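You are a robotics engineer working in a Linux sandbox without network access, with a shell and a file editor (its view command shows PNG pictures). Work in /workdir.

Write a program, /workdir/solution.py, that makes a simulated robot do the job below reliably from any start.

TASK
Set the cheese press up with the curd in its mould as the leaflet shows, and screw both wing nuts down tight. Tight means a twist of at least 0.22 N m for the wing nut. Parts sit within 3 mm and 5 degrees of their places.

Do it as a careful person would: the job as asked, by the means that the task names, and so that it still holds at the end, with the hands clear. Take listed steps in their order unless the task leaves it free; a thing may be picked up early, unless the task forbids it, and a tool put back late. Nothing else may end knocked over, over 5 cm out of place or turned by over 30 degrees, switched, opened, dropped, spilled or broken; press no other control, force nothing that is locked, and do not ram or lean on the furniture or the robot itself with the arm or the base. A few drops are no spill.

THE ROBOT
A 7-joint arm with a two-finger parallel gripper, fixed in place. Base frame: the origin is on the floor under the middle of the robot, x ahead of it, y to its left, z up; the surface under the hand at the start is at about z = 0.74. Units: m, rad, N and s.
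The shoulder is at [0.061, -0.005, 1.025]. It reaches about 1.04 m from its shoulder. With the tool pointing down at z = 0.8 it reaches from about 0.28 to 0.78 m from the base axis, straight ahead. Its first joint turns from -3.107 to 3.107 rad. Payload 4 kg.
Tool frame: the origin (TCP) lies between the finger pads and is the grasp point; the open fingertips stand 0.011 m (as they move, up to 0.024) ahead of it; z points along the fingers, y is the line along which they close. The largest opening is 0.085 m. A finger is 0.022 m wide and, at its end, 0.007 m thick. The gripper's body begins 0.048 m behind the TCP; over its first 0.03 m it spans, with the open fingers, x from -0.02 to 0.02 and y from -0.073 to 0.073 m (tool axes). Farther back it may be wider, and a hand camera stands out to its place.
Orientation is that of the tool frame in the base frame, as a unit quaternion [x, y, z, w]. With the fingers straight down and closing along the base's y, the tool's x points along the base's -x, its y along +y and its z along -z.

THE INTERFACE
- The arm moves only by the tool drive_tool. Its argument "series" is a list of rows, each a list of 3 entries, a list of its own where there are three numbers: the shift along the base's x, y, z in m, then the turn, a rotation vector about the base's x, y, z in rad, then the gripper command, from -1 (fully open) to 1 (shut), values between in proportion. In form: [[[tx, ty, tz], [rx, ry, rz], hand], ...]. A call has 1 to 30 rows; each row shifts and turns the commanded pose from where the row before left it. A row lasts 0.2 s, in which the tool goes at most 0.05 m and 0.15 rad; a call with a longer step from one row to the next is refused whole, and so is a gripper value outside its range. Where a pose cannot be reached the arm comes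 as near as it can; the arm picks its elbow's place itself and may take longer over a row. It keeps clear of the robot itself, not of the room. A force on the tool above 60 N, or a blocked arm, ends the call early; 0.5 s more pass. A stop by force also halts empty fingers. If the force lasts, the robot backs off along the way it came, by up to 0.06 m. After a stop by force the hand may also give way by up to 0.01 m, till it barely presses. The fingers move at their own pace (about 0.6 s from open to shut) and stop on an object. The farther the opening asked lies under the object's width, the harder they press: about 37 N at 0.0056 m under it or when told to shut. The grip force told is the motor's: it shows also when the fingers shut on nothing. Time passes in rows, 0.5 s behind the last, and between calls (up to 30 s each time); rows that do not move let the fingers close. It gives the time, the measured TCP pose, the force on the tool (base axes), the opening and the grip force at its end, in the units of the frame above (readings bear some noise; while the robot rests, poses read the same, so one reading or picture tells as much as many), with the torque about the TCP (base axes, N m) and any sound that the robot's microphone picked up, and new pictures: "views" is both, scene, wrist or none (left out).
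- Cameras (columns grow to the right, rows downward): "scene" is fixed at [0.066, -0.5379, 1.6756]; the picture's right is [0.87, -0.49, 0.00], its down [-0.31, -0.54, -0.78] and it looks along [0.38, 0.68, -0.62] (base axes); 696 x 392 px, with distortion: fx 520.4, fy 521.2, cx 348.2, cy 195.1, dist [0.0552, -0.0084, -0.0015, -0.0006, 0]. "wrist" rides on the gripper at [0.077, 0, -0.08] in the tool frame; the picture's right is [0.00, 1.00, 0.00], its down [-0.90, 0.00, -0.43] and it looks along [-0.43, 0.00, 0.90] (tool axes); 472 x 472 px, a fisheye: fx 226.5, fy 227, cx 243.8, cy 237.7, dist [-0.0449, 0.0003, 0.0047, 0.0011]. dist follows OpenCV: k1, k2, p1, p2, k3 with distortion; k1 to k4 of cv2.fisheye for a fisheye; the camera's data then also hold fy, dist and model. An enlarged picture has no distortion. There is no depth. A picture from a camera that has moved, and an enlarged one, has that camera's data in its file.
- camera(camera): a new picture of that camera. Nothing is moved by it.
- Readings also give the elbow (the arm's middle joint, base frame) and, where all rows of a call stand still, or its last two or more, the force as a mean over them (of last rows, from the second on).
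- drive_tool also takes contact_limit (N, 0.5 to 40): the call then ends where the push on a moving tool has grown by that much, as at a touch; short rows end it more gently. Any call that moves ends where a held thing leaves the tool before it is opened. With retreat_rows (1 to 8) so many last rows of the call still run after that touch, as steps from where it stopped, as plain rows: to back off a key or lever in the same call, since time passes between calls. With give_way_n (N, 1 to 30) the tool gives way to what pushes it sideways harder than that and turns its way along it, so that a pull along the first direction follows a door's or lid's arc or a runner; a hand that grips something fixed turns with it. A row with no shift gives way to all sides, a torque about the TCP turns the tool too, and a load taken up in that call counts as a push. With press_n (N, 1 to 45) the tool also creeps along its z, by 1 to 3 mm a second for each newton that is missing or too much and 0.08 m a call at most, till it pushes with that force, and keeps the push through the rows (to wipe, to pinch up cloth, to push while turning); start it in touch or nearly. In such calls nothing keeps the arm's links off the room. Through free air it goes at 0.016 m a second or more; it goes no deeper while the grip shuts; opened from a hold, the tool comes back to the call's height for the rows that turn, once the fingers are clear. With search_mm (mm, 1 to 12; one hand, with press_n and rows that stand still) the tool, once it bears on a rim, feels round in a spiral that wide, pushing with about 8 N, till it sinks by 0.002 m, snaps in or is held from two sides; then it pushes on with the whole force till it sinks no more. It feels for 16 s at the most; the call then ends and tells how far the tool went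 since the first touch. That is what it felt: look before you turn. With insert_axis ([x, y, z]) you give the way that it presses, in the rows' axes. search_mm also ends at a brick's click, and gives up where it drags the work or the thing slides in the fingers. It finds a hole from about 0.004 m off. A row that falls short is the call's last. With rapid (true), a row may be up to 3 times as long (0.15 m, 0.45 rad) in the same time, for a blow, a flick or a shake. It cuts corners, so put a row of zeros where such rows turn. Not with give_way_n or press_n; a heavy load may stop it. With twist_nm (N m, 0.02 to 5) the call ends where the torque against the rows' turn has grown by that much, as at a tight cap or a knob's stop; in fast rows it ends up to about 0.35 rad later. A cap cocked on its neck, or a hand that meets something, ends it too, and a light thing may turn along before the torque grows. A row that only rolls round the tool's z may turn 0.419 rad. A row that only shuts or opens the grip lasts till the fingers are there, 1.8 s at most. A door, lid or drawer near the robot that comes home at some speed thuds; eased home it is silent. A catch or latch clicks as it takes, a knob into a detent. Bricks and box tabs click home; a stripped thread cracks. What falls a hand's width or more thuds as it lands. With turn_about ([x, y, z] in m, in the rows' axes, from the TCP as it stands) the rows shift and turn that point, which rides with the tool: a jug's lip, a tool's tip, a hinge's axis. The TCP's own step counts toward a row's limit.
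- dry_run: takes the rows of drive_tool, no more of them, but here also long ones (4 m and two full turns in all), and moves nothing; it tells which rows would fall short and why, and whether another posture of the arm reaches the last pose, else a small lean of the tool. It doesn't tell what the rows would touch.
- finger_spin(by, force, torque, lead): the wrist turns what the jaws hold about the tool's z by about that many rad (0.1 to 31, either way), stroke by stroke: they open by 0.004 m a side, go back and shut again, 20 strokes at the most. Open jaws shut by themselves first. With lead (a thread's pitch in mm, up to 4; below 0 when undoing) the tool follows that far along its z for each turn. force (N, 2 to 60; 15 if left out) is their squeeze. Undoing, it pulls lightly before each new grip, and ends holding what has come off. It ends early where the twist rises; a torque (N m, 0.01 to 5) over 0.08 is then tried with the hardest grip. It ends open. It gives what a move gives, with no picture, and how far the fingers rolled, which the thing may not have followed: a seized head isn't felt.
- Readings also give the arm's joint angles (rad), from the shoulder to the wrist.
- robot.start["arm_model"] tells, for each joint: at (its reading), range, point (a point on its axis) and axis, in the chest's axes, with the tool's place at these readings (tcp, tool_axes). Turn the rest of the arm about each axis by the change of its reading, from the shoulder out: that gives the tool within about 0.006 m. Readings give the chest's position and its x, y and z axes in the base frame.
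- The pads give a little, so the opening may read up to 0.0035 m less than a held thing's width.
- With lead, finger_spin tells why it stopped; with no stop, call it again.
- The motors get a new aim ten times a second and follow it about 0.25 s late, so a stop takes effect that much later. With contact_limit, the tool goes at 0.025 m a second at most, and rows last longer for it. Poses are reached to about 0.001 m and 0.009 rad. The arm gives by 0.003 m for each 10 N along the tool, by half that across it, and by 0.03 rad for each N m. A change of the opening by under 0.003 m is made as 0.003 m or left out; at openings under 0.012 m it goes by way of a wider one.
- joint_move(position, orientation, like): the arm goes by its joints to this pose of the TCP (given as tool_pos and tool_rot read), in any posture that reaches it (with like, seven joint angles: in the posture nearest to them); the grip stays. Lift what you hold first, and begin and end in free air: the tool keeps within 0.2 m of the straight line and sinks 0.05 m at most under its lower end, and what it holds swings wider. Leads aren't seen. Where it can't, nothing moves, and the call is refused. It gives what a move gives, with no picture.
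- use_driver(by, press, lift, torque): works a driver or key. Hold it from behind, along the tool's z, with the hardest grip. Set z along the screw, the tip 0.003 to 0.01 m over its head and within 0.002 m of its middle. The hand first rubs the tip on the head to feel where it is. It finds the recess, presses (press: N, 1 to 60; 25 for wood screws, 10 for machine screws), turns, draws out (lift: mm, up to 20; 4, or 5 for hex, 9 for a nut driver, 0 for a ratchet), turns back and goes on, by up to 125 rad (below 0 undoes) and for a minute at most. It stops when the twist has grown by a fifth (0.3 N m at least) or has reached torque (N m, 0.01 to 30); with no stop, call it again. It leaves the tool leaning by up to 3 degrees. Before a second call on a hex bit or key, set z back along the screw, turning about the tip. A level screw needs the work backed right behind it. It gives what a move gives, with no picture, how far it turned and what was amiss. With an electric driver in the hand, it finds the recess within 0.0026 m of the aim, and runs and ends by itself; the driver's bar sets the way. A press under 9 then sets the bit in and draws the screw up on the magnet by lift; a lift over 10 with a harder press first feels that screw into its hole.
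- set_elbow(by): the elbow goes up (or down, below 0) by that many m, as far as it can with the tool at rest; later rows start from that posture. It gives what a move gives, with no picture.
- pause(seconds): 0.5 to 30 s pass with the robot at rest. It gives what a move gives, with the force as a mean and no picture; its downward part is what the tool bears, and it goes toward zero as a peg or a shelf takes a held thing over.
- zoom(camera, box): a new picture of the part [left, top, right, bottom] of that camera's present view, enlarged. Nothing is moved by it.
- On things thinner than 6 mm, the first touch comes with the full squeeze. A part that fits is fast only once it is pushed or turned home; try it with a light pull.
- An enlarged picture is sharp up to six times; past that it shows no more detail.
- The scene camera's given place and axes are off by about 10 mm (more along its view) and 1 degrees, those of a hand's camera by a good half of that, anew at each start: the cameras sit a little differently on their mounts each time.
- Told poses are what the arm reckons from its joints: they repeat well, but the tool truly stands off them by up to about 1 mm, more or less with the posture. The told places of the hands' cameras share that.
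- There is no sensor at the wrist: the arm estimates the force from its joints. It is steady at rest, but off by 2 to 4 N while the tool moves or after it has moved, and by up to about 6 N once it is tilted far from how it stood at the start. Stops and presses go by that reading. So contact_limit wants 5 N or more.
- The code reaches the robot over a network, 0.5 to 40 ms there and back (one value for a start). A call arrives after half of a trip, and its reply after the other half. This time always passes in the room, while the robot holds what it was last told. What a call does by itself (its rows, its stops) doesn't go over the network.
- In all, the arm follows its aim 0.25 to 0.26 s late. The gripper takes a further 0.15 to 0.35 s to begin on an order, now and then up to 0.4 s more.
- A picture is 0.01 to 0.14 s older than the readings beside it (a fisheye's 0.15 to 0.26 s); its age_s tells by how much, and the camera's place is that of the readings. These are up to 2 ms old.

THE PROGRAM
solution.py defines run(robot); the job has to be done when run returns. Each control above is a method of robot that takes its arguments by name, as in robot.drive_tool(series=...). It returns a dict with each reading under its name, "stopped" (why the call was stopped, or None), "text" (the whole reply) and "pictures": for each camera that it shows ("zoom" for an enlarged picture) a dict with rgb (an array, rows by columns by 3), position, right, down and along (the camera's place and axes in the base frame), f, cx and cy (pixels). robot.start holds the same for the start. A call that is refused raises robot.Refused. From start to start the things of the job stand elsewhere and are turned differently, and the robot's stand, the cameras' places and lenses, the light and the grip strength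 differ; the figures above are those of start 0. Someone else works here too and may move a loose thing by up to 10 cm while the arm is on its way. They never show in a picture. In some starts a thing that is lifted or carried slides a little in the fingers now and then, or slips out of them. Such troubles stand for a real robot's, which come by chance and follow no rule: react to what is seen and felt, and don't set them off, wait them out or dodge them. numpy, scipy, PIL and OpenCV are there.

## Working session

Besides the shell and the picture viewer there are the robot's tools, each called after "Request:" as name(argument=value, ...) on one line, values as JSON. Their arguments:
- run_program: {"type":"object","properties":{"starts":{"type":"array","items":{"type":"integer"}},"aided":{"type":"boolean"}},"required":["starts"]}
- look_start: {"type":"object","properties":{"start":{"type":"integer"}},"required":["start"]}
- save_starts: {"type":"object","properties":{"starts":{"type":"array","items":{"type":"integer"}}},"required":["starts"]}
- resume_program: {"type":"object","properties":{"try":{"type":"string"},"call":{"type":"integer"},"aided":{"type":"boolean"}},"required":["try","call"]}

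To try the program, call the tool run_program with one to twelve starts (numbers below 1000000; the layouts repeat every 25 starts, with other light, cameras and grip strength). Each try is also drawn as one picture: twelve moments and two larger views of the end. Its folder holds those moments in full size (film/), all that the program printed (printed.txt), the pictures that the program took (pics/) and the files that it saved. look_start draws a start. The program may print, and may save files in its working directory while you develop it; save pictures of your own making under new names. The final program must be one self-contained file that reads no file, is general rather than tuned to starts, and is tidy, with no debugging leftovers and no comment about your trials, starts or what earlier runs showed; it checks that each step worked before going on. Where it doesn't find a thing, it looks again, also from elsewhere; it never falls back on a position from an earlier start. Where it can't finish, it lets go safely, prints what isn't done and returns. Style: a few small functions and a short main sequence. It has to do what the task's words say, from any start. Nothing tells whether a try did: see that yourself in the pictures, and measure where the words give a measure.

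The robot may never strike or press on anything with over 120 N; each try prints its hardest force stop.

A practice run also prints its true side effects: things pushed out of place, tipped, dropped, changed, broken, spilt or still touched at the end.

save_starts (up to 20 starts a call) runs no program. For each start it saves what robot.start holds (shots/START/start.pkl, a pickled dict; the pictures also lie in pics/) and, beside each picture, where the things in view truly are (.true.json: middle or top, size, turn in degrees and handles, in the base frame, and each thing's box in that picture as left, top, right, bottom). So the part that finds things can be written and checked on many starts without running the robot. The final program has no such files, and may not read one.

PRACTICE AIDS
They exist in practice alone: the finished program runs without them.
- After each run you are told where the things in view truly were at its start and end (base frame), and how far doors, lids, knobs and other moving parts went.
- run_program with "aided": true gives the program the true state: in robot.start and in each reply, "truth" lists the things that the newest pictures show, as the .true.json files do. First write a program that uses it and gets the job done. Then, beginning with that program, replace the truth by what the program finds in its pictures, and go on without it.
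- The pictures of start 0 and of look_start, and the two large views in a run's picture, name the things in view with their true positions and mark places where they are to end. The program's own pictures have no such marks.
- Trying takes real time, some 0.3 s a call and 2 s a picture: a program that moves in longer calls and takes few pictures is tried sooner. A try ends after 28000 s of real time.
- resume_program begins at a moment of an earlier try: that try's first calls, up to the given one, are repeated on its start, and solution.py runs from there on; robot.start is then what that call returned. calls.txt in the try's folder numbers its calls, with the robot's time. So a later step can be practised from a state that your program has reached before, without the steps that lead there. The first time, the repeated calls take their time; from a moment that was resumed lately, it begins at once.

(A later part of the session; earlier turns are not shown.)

```bash
cd /workdir; grep -v 'sight\|plan\|choose' runs/023*/log.txt | cut -c1-150
```

```text
  1 regroup [-0.1  0.2  0.1  1.5 -0.   1.5 -1.5]
 39 survey base 0.73 dish 0.82 mould 0.82 curd 0.93 bar 0.91 follower 0.88 washer 0.91 washer 0.90 nut 0.65 nut 0.51 pusher 0.76 board 0.93 room 4065 
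 52   hold 0.63 slid [-1.3  0.1  1. ] [-0.4 -0.3 -0. ] err [-1.4 -1.5 -1.4] tilt 0/0
 52   took w 4.3 g 20.1 [ 0.5  1.3 -0.7  0.9  1.   0.8  0.9]
 57   hold 0.79 slid [ 0.4 -0.9  1.9] [0.7 0.7 0.1] err [-1.2 -1.3 -0.6] tilt 1/2
 57   line 0.71 [  -0.7   -1.1 -194.4] [-1.1 -0.1  0. ]
 61   hold 0.84 slid [-0.3  0.4  0.1] [0.4 0.2 0. ] err [-1.3 -1.7  0.1] tilt 1/1
 61   line 0.71 [ -1.2  -0.7 -10.4] [-0.3 -0.3 -0. ]
 65   put 26/18 [ 0.7  0.8 -0.4  1.6  0.9  1.  -0.6]
 70   seat 0.84 [ 0.5 -0.8 -0.5] tilt 0.3 err [-1.6 -2.  -0.5] tilt 0/0 press err [-1.4 -1.4 -0. ] tilt 0/0
 84   hold 0.64 slid [ 1.6 -0.4  0.7] [-0.5  0.9  0.1] err [-0.3 -2.6 -1.1] tilt 1/0
 84   took w 57.2 g 18.0 [ 0.7  1.2 -0.2  0.7 -0.   1.2 -2.1]
 89   hold 0.66 slid [ 0.7 -0.6  0. ] [ 0.4  0.7 -0.1] err [ 1.1 -1.4 -0.7] tilt 1/1
 89   line 0.74 [  -0.3    1.2 -161.5] [ 0.4  0.9 -0. ]
 93   hold 0.68 slid [ 0.1 -0.1  0.1] [ 0.  0. -0.] err [ 0.7 -1.7 -0.3] tilt 0/1
 93   line 0.69 [ -0.1  -0.5 -12.8] [-0.2  0.2 -0. ]
 97   put 12/-78 [ 0.2  0.8 -0.3  1.3  0.   1.1 -1.3]
102   seat 0.83 [-0.   0.3 -1.3] tilt 1.3 err [-0.1 -1.  -1.3] tilt 1/0 press err [-1.5 -0.1 -0. ] tilt 0/0
115   hold 0.76 slid [-1.2 -0.7 -0.7] [ 0.  -1.5  0. ] err [-0.7 -1.5 -0.7] tilt 2/0
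115   took w 44.0 g 2.5 [-0.   0.9 -0.9  1.8  0.8  0.9  1.4]
120   hold 0.62 slid [ 0.1 -0.  -0.1] [0.4 0.8 0.1] err [-1.2 -1.9 -1.1] tilt 1/2
120   line 0.66 [  -0.9    1.8 -174.5] [-1.1 -0.5  0. ]
124   hold 0.62 slid [ 0.1 -0.2  0.2] [-0.1 -1.2 -0. ] err [-1.7 -1.4 -1.1] tilt 1/1
124   line 0.78 [  1.1  -2.1 -67.5] [ 1.3 -0.2 -0. ]
128   put 10/53 [-0.   0.8 -0.8  1.5  0.5  1.   0.6]
133   seat 0.85 [ 0.8  0.7 -1. ] tilt 0.9 err [-1.  -0.5 -1. ] tilt 1/0 press err [-1.7 -0.  -0. ] tilt 0/0
146   hold 0.59 slid [-0.2 -0.2 -0.1] [ 0.  -0.3 -0. ] err [-1.9 -0.9 -0. ] tilt 0/0
146   took w 18.1 g 16.8 [-0.2  0.9 -0.6  1.5  0.5  0.7  0.5]
151   hold 0.69 slid [-0.2 -0.  -0. ] [-0.2 -1.1 -0. ] err [-1.  -0.6  0.1] tilt 1/1
151   line 0.63 [   0.4    0.  -139.9] [ 0.8 -0.   0. ]
155   hold 0.66 slid [-0.1  0.  -0.1] [ 0.1 -0.2  0. ] err [-1.1 -1.2  0.1] tilt 0/2
155   line 0.78 [ -0.3  -0.2 -30.3] [-0.  -0.1 -0.1]
159   put 10/41 [ 0.   0.7 -0.7  1.5  0.4  0.9  0.4]
164   seat 0.77 [1.  0.1 0.3] tilt 2.2 err [-1.2 -0.1  0.3] tilt 2/0 press err [-1.6  0.1 -0. ] tilt 0/0
177   hold 0.82 slid [ 0.4 -0.1  0.2] [-0.2  0.8  0. ] err [-1.9 -0.7 -0.1] tilt 1/0
177   took w 39.7 g 22.2 [ 0.   0.7 -0.3  1.8  0.4  0.6 -0.5]
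182   hold 0.84 slid [ 0.6 -0.2  0.5] [ 0.5  0.1 -0. ] err [-0.9 -0.2  0.3] tilt 1/1
182   line 0.80 [   0.1    0.5 -127.7] [-0.4 -0.3 -0. ]
186   hold 0.72 slid [ 0.1 -0.1 -0. ] [ 0.   0.2 -0. ] err [-0.8 -1.2  0.7] tilt 0/1
186   line 0.72 [ -0.4  -0.7 -31.8] [-0.2 -0.3 -0. ]
190   put 1/25 [ 0.2  0.8 -0.6  1.3  0.5  1.2  0.1]
195   seat 0.80 [-0.1 -0.4 -1.2] tilt 2.0 err [-2.1 -1.5 -1.2] tilt 2/0 press err [-1.7 -0.3 -0. ] tilt 0/0
208   hold 0.96 slid [-0.  -0.4  0.5] [-0.3 -0.2 -0.1] err [-1.1 -2.7 -0.3] tilt 0/0
208   took w 30.0 g 22.5 [ 0.3  0.7 -0.6  2.1  0.8  0.6  0.2]
216   hold 0.92 slid [ 0.5  0.  -0.2] [0.2 0.  0. ] err [ 0.   0.  -0.7] tilt 0/1
216   line 0.15 [   0.4    0.  -108.2] [-0.3  0.1  0.3]
222   hold 0.87 slid [-0. -0. -0.] [0.1 0.1 0. ] err [ 0.1 -0.2 -0.1] tilt 0/1
222   line 0.42 [ -0.4   0.5 -44.7] [-0.2  0.2  0.4]
226   put 0/-125 [ 0.5  0.7 -0.   1.3  0.   1.2 -2.2]
231   seat 0.87 [-0.2 -0.6 -1.7] tilt 0.5 err [-0.7 -0.  -1.7] tilt 0/0 press err [-1.2 -0.7 -0. ] tilt 0/0
244 !! check_hold the washer has left the fingers 0.54  [([0.659, 0.195, 0.744], 2), ([0.446, 0.023, 0.744], 0)]
258 !! check_hold the washer has left the fingers 0.16  [([0.663, 0.2, 0.744], 0), ([0.446, 0.023, 0.744], 0)]
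272   hold 0.81 slid [-2.5 -0.4  8.4] [-0.1 -0.3 -0. ] err [-4.9 -0.6 -8.4] tilt 0/0
272   took w 17.3 g 0.0 [ 0.2  0.9 -0.2  1.5  0.5  0.6 -0.8]
277 !! check_hold the washer has left the fingers -0.02  [([0.666, 0.2, 0.744], 0), ([0.446, 0.023, 0.744], 0)]
297   hold 0.79 slid [-0.2 -0.3 -0.2] [-0.1 -0.1 -0. ] err [-1.8 -1.1  0.4] tilt 0/0
297   took w 25.9 g 19.2 [-0.5  0.8 -0.7  2.   0.6  0.6  1.3]
299    STOP drive_tool stopped in row 7: the held thing left the tool; the commanded pose is now the measured one [-0.3, 0.4, 2.3]
301 !! check_hold the washer has left the fingers 0.03  [([0.666, 0.2, 0.744], 0), ([0.55, 0.138, 0.744], 0)]
319   hold 0.76 slid [-0.1 -0.1 -0.1] [-0.3 -0.3  0.1] err [-0.4  0.2  0.2] tilt 0/0
319   took w 25.9 g 19.0 [-0.1  0.8 -0.2  1.7 -0.4  0.6 -1.3]
324   hold 0.76 slid [ 0.  -0.  -0.1] [-0.1  0.8  0. ] err [ 0.4 -0.4  0.5] tilt 1/1
324   line 0.74 [  0.1  -0.  -89.4] [ 0.9 -0.5 -0.1]
328   hold 0.75 slid [ 0. -0. -0.] [-0.1  0.2  0. ] err [0.2 0.2 0.4] tilt 0/1
328   line 0.68 [ -0.2   0.5 -26.3] [ 0.2 -0.  -0.1]
332   put 21/-132 [ 0.1  0.4 -0.1  1.8 -0.4  0.8 -1.9]
337   seat 0.76 [ 0.6 -0.1 -0.4] tilt 0.6 err [-0.3 -0.2 -0.5] tilt 1/0 press err [-1.5 -0.  -0. ] tilt 0/0
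362   hold 0.82 slid [-3.1 -0.9 10.5] [-0.2 -0.6 -0.1] err [ -5.9  -1.3 -10.9] tilt 1/0
362   took w 17.5 g 0.0 [ 0.3  0.9 -0.2  1.4  0.5  0.6 -0.7]
367 !! check_hold the washer has left the fingers 0.04  [([0.669, 0.2, 0.744], 0), ([0.531, 0.201, 0.877], 0)]
400   hold 0.78 slid [-1.3 -0.8  4.5] [-0.2 -0.  -0. ] err [-3.9 -1.1 -4.6] tilt 0/0
400   took w 17.5 g 0.2 [ 0.4  0.9  0.   1.4  0.2  0.6 -0.5]
405 !! check_hold the washer has left the fingers 0.04  [([0.671, 0.201, 0.744], 0), ([0.531, 0.201, 0.877], 0)]
437 !! check_hold the washer has left the fingers 0.30  [([0.675, 0.203, 0.745], 5), ([0.531, 0.201, 0.877], 0)]
451   hold 0.83 slid [-0.1 -0.1 -0.1] [ 0.  -0.8  0. ] err [-1.2 -0.5  0.3] tilt 1/0
451   took w 25.9 g 18.7 [ 0.5  0.9  0.2  1.4 -0.2  0.6 -0.2]
456   hold 0.86 slid [-0.  -0.1  0. ] [ 0.  -0.3  0. ] err [-1.4 -1.2 -0. ] tilt 0/1
456   line 0.63 [ -0.2  -0.8 -89.6] [ 0.3 -0.1 -0.1]
460   hold 0.85 slid [ 0. -0.  0.] [-0.   0.2 -0. ] err [-0.9 -1.4  0. ] tilt 0/1
460   line 0.73 [ -0.8  -1.2 -27.3] [-0.3  0.1 -0. ]
464   put 17/51 [ 0.3  0.6 -0.2  1.4 -0.1  1.   1. ]
469   seat 0.88 [-0.6  0.6 -0.1] tilt 0.5 err [-1.5 -1.1 -0.1] tilt 1/0 press err [-2.  -0.3 -0. ] tilt 0/0
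482   hold 0.75 slid [-0.2 -0.3 -0. ] [ 0.1  0.7 -0.3] err [ 0.3 -2.2  1. ] tilt 89/90
482   took w 42.1 g 18.6 [ 0.5  0.6 -0.   2.2  0.8  0.2  1.7]
487   hold 0.64 slid [-0.   0.1 -0.2] [ 0.1 -0.9  0. ] err [-1.1 -1.3 -0.6] tilt 1/1
487   line 0.69 [ -0.5  -0.9 -83.1] [ 1.1  0.5 -0. ]
491   hold 0.67 slid [ 0. -0.  0.] [-0.1  0.1 -0.3] err [-1.4 -0.8  0.1] tilt 0/0
491   line 0.66 [  0.    0.7 -11.8] [0.2 0.4 0. ]
495   put 78/97 [-0.4  1.3 -0.6  1.1 -0.6  1.7  2.2]
500   seat 0.71 [ 0.1 -0.8 -0.4] tilt 0.7 err [-1.1 -0.5 -0.9] tilt 1/0 press err [-1.7  0.4 -0. ] tilt 0/0
500 strokes [0.  0.  4.7] r 0.567
505    nuts [([0.532, 0.201, 0.9], -155.0, 0), ([0.542, 0.03, 0.748], -133.0, 90)]
507 stroke None [-0.03, 0.09, 0.07] [1.3, 0.1, 0.2] -1.67 890.30
511    nuts [([0.532, 0.201, 0.899], 129.0, 0), ([0.542, 0.03, 0.748], -133.0, 90)]
513    STOP drive_tool stopped in row 15: the torque grew by the amount asked; the commanded pose is now the measured one [1.5, 0.4, 0.2]
513 stroke stopped in row 15: the torque grew by the amount asked; the commanded pose is now the measured one [-0.1, 0.0, -0.04] [1.5, 0.4, 0.2] 0.18 
514 rest [-0.09, 0.01, -0.04] [1.3, 0.4, 0.3] 0.18
515 rest [-0.11, 0.0, -0.05] [1.2, 0.5, 0.4] 0.18
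516 rest [-0.1, 0.01, -0.05] [1.2, 0.5, 0.2] 0.18
518    nuts [([0.532, 0.201, 0.899], 68.0, 0), ([0.542, 0.03, 0.748], -133.0, 90)]
519 again None [-0.23, 0.08, 0.12] -0.32
521    nuts [([0.532, 0.201, 0.899], 39.0, 0), ([0.542, 0.03, 0.748], -133.0, 90)]
525    nuts [([0.532, 0.201, 0.899], 38.0, 0), ([0.542, 0.03, 0.748], -133.0, 90)]
539   hold 0.72 slid [-0.2 -0.4 -0.2] [ 0.2 -0.4 -0.2] err [ 0.3 -3.1  1. ] tilt 90/90
539   took w 42.1 g 18.7 [0.6 0.8 0.2 2.1 1.6 0.4 0.4]
544   hold 0.76 slid [ 0.1 -0.1  0.1] [-0.1  0.3 -0. ] err [-0.8 -1.1 -2.8] tilt 0/1
544   line 0.74 [  0.4  -1.2 -79.4] [-0.3 -0.3 -0.1]
548   hold 0.74 slid [0.1 0.1 0.1] [-0.2  0.3 -0.3] err [-1.5 -1.4 -2.5] tilt 0/1
548   line 0.73 [  0.3  -0.9 -11.7] [-0.3 -0.  -0. ]
552   put 53/98 [-0.   1.2 -0.7  0.7 -0.2  1.7  1.9]
557   seat 0.68 [-0.2 -0.3 -1.8] tilt 0.7 err [-1.5 -0.3 -2.4] tilt 1/0 press err [-1.8  0.3 -0. ] tilt 0/0
557 strokes [0.  0.  4.7] r 0.642
562    nuts [([0.532, 0.201, 0.899], 38.0, 0), ([0.544, 0.344, 0.9], -134.0, 0)]
564 stroke None [-0.15, -0.12, 0.14] [-0.3, 1.2, -1.3] -1.98 991.90
568    nuts [([0.532, 0.201, 0.899], 38.0, 0), ([0.544, 0.344, 0.899], 129.0, 0)]
570 stroke None [-0.1, 0.07, 0.08] [2.3, 2.3, -0.5] -1.97 1008.50
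574    nuts [([0.532, 0.201, 0.899], 38.0, 0), ([0.544, 0.344, 0.899], -52.0, 0)]
576 stroke None [0.07, 0.09, 0.21] [2.8, 1.2, -0.5] -1.98 1024.80
580    nuts [([0.532, 0.201, 0.899], 38.0, 0), ([0.544, 0.344, 0.898], 128.0, 0)]
582    STOP drive_tool stopped in row 4: the torque grew by the amount asked; the commanded pose is now the measured one [1.7, 0.9, -1.5]
582 stroke stopped in row 4: the torque grew by the amount asked; the commanded pose is now the measured one [-0.19, 0.12, 0.08] [1.7, 0.9, -1.5] 1.15
583 rest [-0.2, 0.13, 0.08] [1.7, 1.0, -1.4] 1.15
584 rest [-0.22, 0.14, 0.08] [1.7, 1.1, -1.4] 1.15
585 rest [-0.22, 0.13, 0.07] [1.7, 1.1, -1.5] 1.15
587    nuts [([0.532, 0.201, 0.899], 38.0, 0), ([0.544, 0.344, 0.898], 128.0, 0)]
588 again None [-0.28, 0.11, 0.03] 0.64
590    nuts [([0.532, 0.201, 0.899], 38.0, 0), ([0.544, 0.344, 0.898], 118.0, 0)]
594    nuts [([0.532, 0.201, 0.899], 38.0, 0), ([0.544, 0.344, 0.898], 118.0, 0)]
```

```bash
cd /workdir && wc -l src/*.py && cat src/a_base.py src/b_arm.py src/c_shapes.py
```

```text
   96 src/a_base.py
   93 src/b_arm.py
  127 src/c_shapes.py
   80 src/d_view.py
  101 src/e_fit.py
  176 src/f_find.py
  102 src/g_plan.py
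  386 src/h_cell.py
 1161 total
"""Sets the cheese press up as its leaflet shows and screws both wing nuts down tight.

Poses are 4 x 4 matrices in the base frame. A part's own frame has its origin under its middle
and its z along its axis. Units: m, rad, N.
"""
import cv2
import numpy as np
from scipy import ndimage
from scipy.spatial import ConvexHull
from scipy.spatial.distance import cdist
from scipy.spatial.transform import Rotation

TABLE = 0.74
SHOULDER = np.array([0.06, 0.0, 1.025])
UPPER_ARM, FOREARM, HAND_LENGTH = 0.421, 0.314, 0.31
WIDEST = 0.085
X, Y, Z = np.eye(3)


class Trouble(Exception):
    """A step could not be done."""


class Missed(Trouble):
    """A part is not where it should be; the step can be tried again."""


# ---------------------------------------------------------------- geometry

def frame(place=(0, 0, 0), turn=(0, 0, 0)):
    pose = np.eye(4)
    pose[:3, :3] = Rotation.from_rotvec(turn).as_matrix()
    pose[:3, 3] = place
    return pose


def apply(pose, points):
    return np.asarray(points) @ pose[:3, :3].T + pose[:3, 3]


def shifted(pose, by):
    return frame(by) @ pose


def nudged(pose, changes, axes=np.eye(3)):
    """The pose after a shift and a turn about its own origin, both given in those axes."""
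    return frame(pose[:3, 3] + axes @ changes[:3], axes @ changes[3:6]) @ frame(-pose[:3, 3]) @ pose


def turn_of(pose):
    return Rotation.from_matrix(pose[:3, :3]).as_rotvec()


def wrap(angle):
    return (angle + np.pi) % (2 * np.pi) - np.pi


def heading(angle):
    return np.array([np.cos(angle), np.sin(angle), 0.0])


def bearing(point):
    """The direction in which the point lies from the shoulder."""
    return np.arctan2(point[1] - SHOULDER[1], point[0] - SHOULDER[0])


def swing(start, end):
    """The shortest turn that takes one direction to another."""
    axis = np.cross(start, end)
    size = np.linalg.norm(axis)
    return axis / max(size, 1e-9) * np.arctan2(size, np.dot(start, end))


def hand_pose(place, yaw, lean=(0, 0, 0)):
    """Fingers down with the camera toward yaw, then leant by a rotation vector."""
    return frame(place, lean) @ frame(turn=yaw * Z) @ frame(turn=np.pi * X)


def lean_toward(direction, angle):
    return np.cross(-Z, heading(direction)) * angle


def lean_and_yaw(pose):
    lean = swing(-Z, pose[:3, 2])
    side = frame(turn=-lean)[:3, :3] @ pose[:3, 0]
    return lean, np.arctan2(side[1], side[0])


def fingertip(opening):
    """How far the fingertips stand ahead of the TCP; the fingers swing on links."""
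    return np.sqrt(0.0572 ** 2 - (opening / 2 - 0.006) ** 2) - 0.0329


inverse = np.linalg.inv




# ---------------------------------------------------------------- the arm

def route(start, goal, step=0.04, long_way=False):
    """Poses along a straight line to the goal, turning the short or the long way round."""
    (lean0, yaw0), (lean1, yaw1) = lean_and_yaw(start), lean_and_yaw(goal)
    shift, turn = (goal - start)[:3, 3], wrap(yaw1 - yaw0)
    turn -= long_way * np.copysign(2 * np.pi, turn)
    rows = max(np.linalg.norm(shift) / step, (abs(turn) + np.linalg.norm(lean1 - lean0)) / 0.125)
    return [hand_pose(start[:3, 3] + t * shift, yaw0 + t * turn, lean0 + t * (lean1 - lean0))
            for t in np.linspace(0, 1, int(rows) + 2)[1:]]


def wrist_of(pose):
    return pose[:3, 3] - HAND_LENGTH * pose[:3, 2] - SHOULDER


def pulled_in(pose):
    """The pose, brought as much nearer to the robot as the arm's length asks for."""
    wrist = wrist_of(pose)
    excess = np.hypot(*wrist[:2]) - np.sqrt(0.722 ** 2 - wrist[2] ** 2)
    return shifted(pose, -max(0.0, excess) * heading(np.arctan2(wrist[1], wrist[0])))


def strain(pose):
    """How near the arm, with its elbow up, comes to its limits at this pose; 0 is at ease."""
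    wrist = wrist_of(pose)
    stretch, out = np.linalg.norm(wrist), heading(np.arctan2(wrist[1], wrist[0]))
    drop = np.arccos(np.clip((FOREARM ** 2 + stretch ** 2 - UPPER_ARM ** 2) / (2 * FOREARM * stretch), -1, 1))
    slope = np.arcsin(wrist[2] / stretch) - drop
    forearm = np.cos(slope) * out + np.sin(slope) * Z
    hinge = swing(forearm, pose[:3, 2])
    bend = np.linalg.norm(hinge)
    twist = np.arccos(np.clip(hinge @ np.cross(Z, out) / (bend + 1e-9), -1, 1))
    roll = np.arctan2(pose[:3, 0] @ hinge, pose[:3, 0] @ np.cross(pose[:3, 2], hinge))
    excess = [(stretch - 0.7) / 0.015, (stretch - 0.726) / 0.001, (0.33 - stretch) / 0.02,
              (0.5 - bend) / 0.2, (bend - 1.75) / 0.1, (twist - 2.0) / 0.3, (abs(roll) - 2.2) / 0.25]
    return (np.maximum(excess, 0) ** 2).sum()


class Arm:
    """Drives the tool and keeps track of the pose and the opening that were asked for."""

    def __init__(self, robot):
        self.robot = robot
        self.reading = robot.start
        self.aim = self.pose
        self.opening = WIDEST

    @property
    def pose(self):
        return frame(self.reading["tool_pos"], Rotation.from_quat(self.reading["tool_rot"]).as_rotvec())

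    def follow(self, poses, **limits):
        """Runs through the poses; returns why it ended early, or None."""
        hand = float(np.clip(1 - 2 * self.opening / WIDEST, -1, 1))
        for first in range(0, len(poses), 30):
            rows = []
            for pose in poses[first:first + 30]:
                rows.append([list((pose - self.aim)[:3, 3]), list(turn_of(pose @ inverse(self.aim))), hand])
                self.aim = pose
            self.reading = self.robot.drive_tool(series=rows, **limits)
            why = self.reading["stopped"] or ("out of reach" if "out of reach" in self.reading["text"] else None)
            if why:
                self.aim = self.pose
                return why
            lag = np.r_[(self.pose - self.aim)[:3, 3], turn_of(self.pose @ inverse(self.aim))]
            self.aim = nudged(self.aim, 0.3 * lag)
        return None

    def move(self, goal, step=0.04, **limits):
        return self.follow(route(self.aim, goal, step), **limits)

    def jump(self, goal):
        """Goes by the joints to a pose in free air, with the elbow up; returns whether it could."""
        direction = bearing(goal[:3, 3])
        like = [direction, 0.4, 0, 1.5, 0, 1.1, wrap(lean_and_yaw(goal)[1] - direction)]
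        try:
            self.reading = self.robot.joint_move(position=list(goal[:3, 3]), like=like,
                                                 orientation=list(Rotation.from_matrix(goal[:3, :3]).as_quat()))
        except self.robot.Refused:
            return False
        self.aim = self.pose
        return True

    def grip(self, opening):
        self.opening = opening
        self.follow([self.aim])
        return self.reading["width"]

    def rest(self):
        self.reading = self.robot.pause(seconds=0.5)


# ---------------------------------------------------------------- shapes

def segment(start, end):
    """Points along a straight edge, each with the edge's direction."""
    way = np.subtract(end, start)
    count = int(np.clip(np.linalg.norm(way) / 0.002, 3, 30))
    return np.c_[start + np.outer((np.arange(count) + 0.5) / count, way), np.tile(way / np.linalg.norm(way), (count, 1))]


def circle(radius, height, x=0.0):
    angles = np.linspace(0, 2 * np.pi, int(np.clip(radius * 3200, 20, 80)), endpoint=False)
    cos, sin = np.cos(angles), np.sin(angles)
    return np.c_[x + radius * cos, radius * sin, np.full(len(cos), height), -sin, cos, 0 * cos]


class Tube:
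    """An upright cylinder, hollow where it has a bore, and wider at the top by its flare."""

    def __init__(self, radius, low, high, bore=0.0, x=0.0, flare=0.0):
        self.radius, self.low, self.high, self.bore, self.x, self.flare = radius, low, high, bore, x, flare

    def distance(self, points):
        up = points[..., 2]
        out = np.hypot(points[..., 0] - self.x, points[..., 1]) - self.flare * (up - self.low) / (self.high - self.low)
        wall = np.maximum(out - self.radius, self.bore - out) if self.bore else out - self.radius
        return np.maximum(wall, np.maximum(self.low - up, up - self.high))

    def edges(self, eye):
        """Its rims, and its two flanks as seen from the eye."""
        rims = [circle(radius + more, height, self.x) for radius in (self.radius, self.bore) if radius
                for height, more in ((self.low, 0), (self.high, self.flare))]
        toward = np.arctan2(eye[1], eye[0] - self.x)
        aside = np.arccos(self.radius / max(self.radius, np.hypot(eye[1], eye[0] - self.x)))
        feet = [self.x * X + self.radius * heading(toward + side * aside) for side in (-1, 1) if not self.flare]
        return np.vstack(rims + [segment(foot + self.low * Z, foot + self.high * Z) for foot in feet])


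class Hoop:
    """A level ring of round section: a rolled rim."""

    def __init__(self, radius, height, section):
        self.radius, self.height, self.section = radius, height, section

    def distance(self, points):
        return np.hypot(np.hypot(points[..., 0], points[..., 1]) - self.radius, points[..., 2] - self.height) - self.section

    def edges(self, eye):
        core = circle(self.radius, self.height)
        aside = np.cross(core[:, 3:], eye - core[:, :3])
        aside = np.c_[self.section * aside / np.linalg.norm(aside, axis=1, keepdims=True), 0 * aside]
        return np.vstack([core - aside, core + aside])


class Prism:
    """A convex outline, drawn out between two levels of a frame of its own."""

    def __init__(self, outline, low, high, pose=np.eye(4)):
        self.rings = [apply(pose, np.c_[outline, np.full(len(outline), level)]) for level in (low, high)]
        self.faces = np.unique(ConvexHull(np.vstack(self.rings)).equations.round(6), axis=0)

    def distance(self, points):
        return (points @ self.faces[:, :3].T + self.faces[:, 3]).max(axis=-1)

    def edges(self, eye):
        sides = [segment(ring[k - 1], ring[k]) for ring in self.rings for k in range(len(ring))]
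        return np.vstack(sides + [segment(*ends) for ends in zip(*self.rings)])


class Placed:
    """A solid that stands at a pose within a larger shape."""

    def __init__(self, solid, pose):
        self.solid, self.pose, self.back = solid, pose, inverse(pose)

    def distance(self, points):
        return self.solid.distance(apply(self.back, points))

    def edges(self, eye):
        edges = self.solid.edges(apply(self.back, eye))
        return np.c_[apply(self.pose, edges[:, :3]), edges[:, 3:] @ self.pose[:3, :3].T]


def block(xs, ys, zs):
    return Prism([(xs[0], ys[0]), (xs[1], ys[0]), (xs[1], ys[1]), (xs[0], ys[1])], *zs)


def distance(shape, pose, points):
    """How far the points lie outside a shape that stands at that pose."""
    local = apply(inverse(pose), points)
    return np.min([solid.distance(local) for solid in shape], axis=0)


def hand_shape(opening, shorter=0.0):
    half, tip = opening / 2, fingertip(opening)
    fingers = [solid for side in (-1, 1) for solid in (
        block((-0.011, 0.011), (side * half, side * (half + 0.007)), (tip - 0.038, tip - shorter)),
        block((-0.007, 0.007), (side * half, side * (half + 0.015)), (tip - 0.038, tip - 0.009)),
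        Prism([(side * (half + 0.003), tip - 0.038), (side * (half + 0.024), tip - 0.038), (side * 0.073, -0.06),
               (side * 0.06, -0.085), (side * 0.005, -0.085)], -0.017, 0.017, frame(turn=np.ones(3) * 2 * np.pi / 3 ** 1.5)))]
    return fingers + [block((-0.038, 0.038), (-0.04, 0.04), (-0.085, -0.06))]


WRIST = [block((-0.043, 0.043), (-0.046, 0.046), (-0.36, -0.08)),
         block((0.04, 0.106), (-0.019, 0.019), (-0.12, -0.071)),
         block((-0.066, -0.035), (-0.023, 0.023), (-0.13, -0.085)),
         block((0.03, 0.081), (-0.049, 0.049), (-0.186, -0.14))]

POST_X, POST_TOP = 0.072, 0.152
WING = np.array([(0.0087, 0.0035), (0.0207, 0.0095), (0.0207, 0.022), (0.0125, 0.023), (0.008, 0.012)])
SHAPES = {
    "base": [block((-0.0947, 0.0947), (-0.0617, 0.0617), (0.003, 0.022)), Tube(0.038, 0.022, 0.025, bore=0.0351)]
    + [Tube(radius, low, high, x=x) for x in (-POST_X, POST_X)
       for radius, low, high in ((0.009, 0.022, 0.026), (0.0069, 0.026, 0.115), (0.0036, 0.115, POST_TOP))],
    "dish": [Hoop(0.053, 0.0203, 0.0017), Hoop(0.0315, 0.0076, 0.0016), Tube(0.046, 0.0045, 0.0073),
             Tube(0.0465, 0.004, 0.02, bore=0.0445, flare=0.0075)],
    "mould": [Hoop(0.0278, 0.061, 0.001), Tube(0.0285, 0, 0.061, bore=0.0269)],
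    "curd": [Tube(0.0244, 0, 0.038)],
    "follower": [Tube(0.0251, 0, 0.012), Tube(0.009, 0.012, 0.035), Tube(0.0076, 0.035, 0.0363)],
    "pusher": [Tube(0.0197, 0, 0.036)],
    "bar": [block((-0.092, 0.092), (-0.015, 0.015), (0, 0.018))] + [Tube(0.0047, 0, 0.018, x=x) for x in (-POST_X, POST_X)],
    "washer": [Tube(0.0129, 0, 0.008, bore=0.0047)],
    "nut": [Tube(0.00875, 0, 0.012, bore=0.004)]
    + [Prism(WING * (side, 1), -0.002, 0.002, frame(turn=np.pi / 2 * X)) for side in (-1, 1)],
    "board": [Tube(0.043, 0, 0.008)],
}
```

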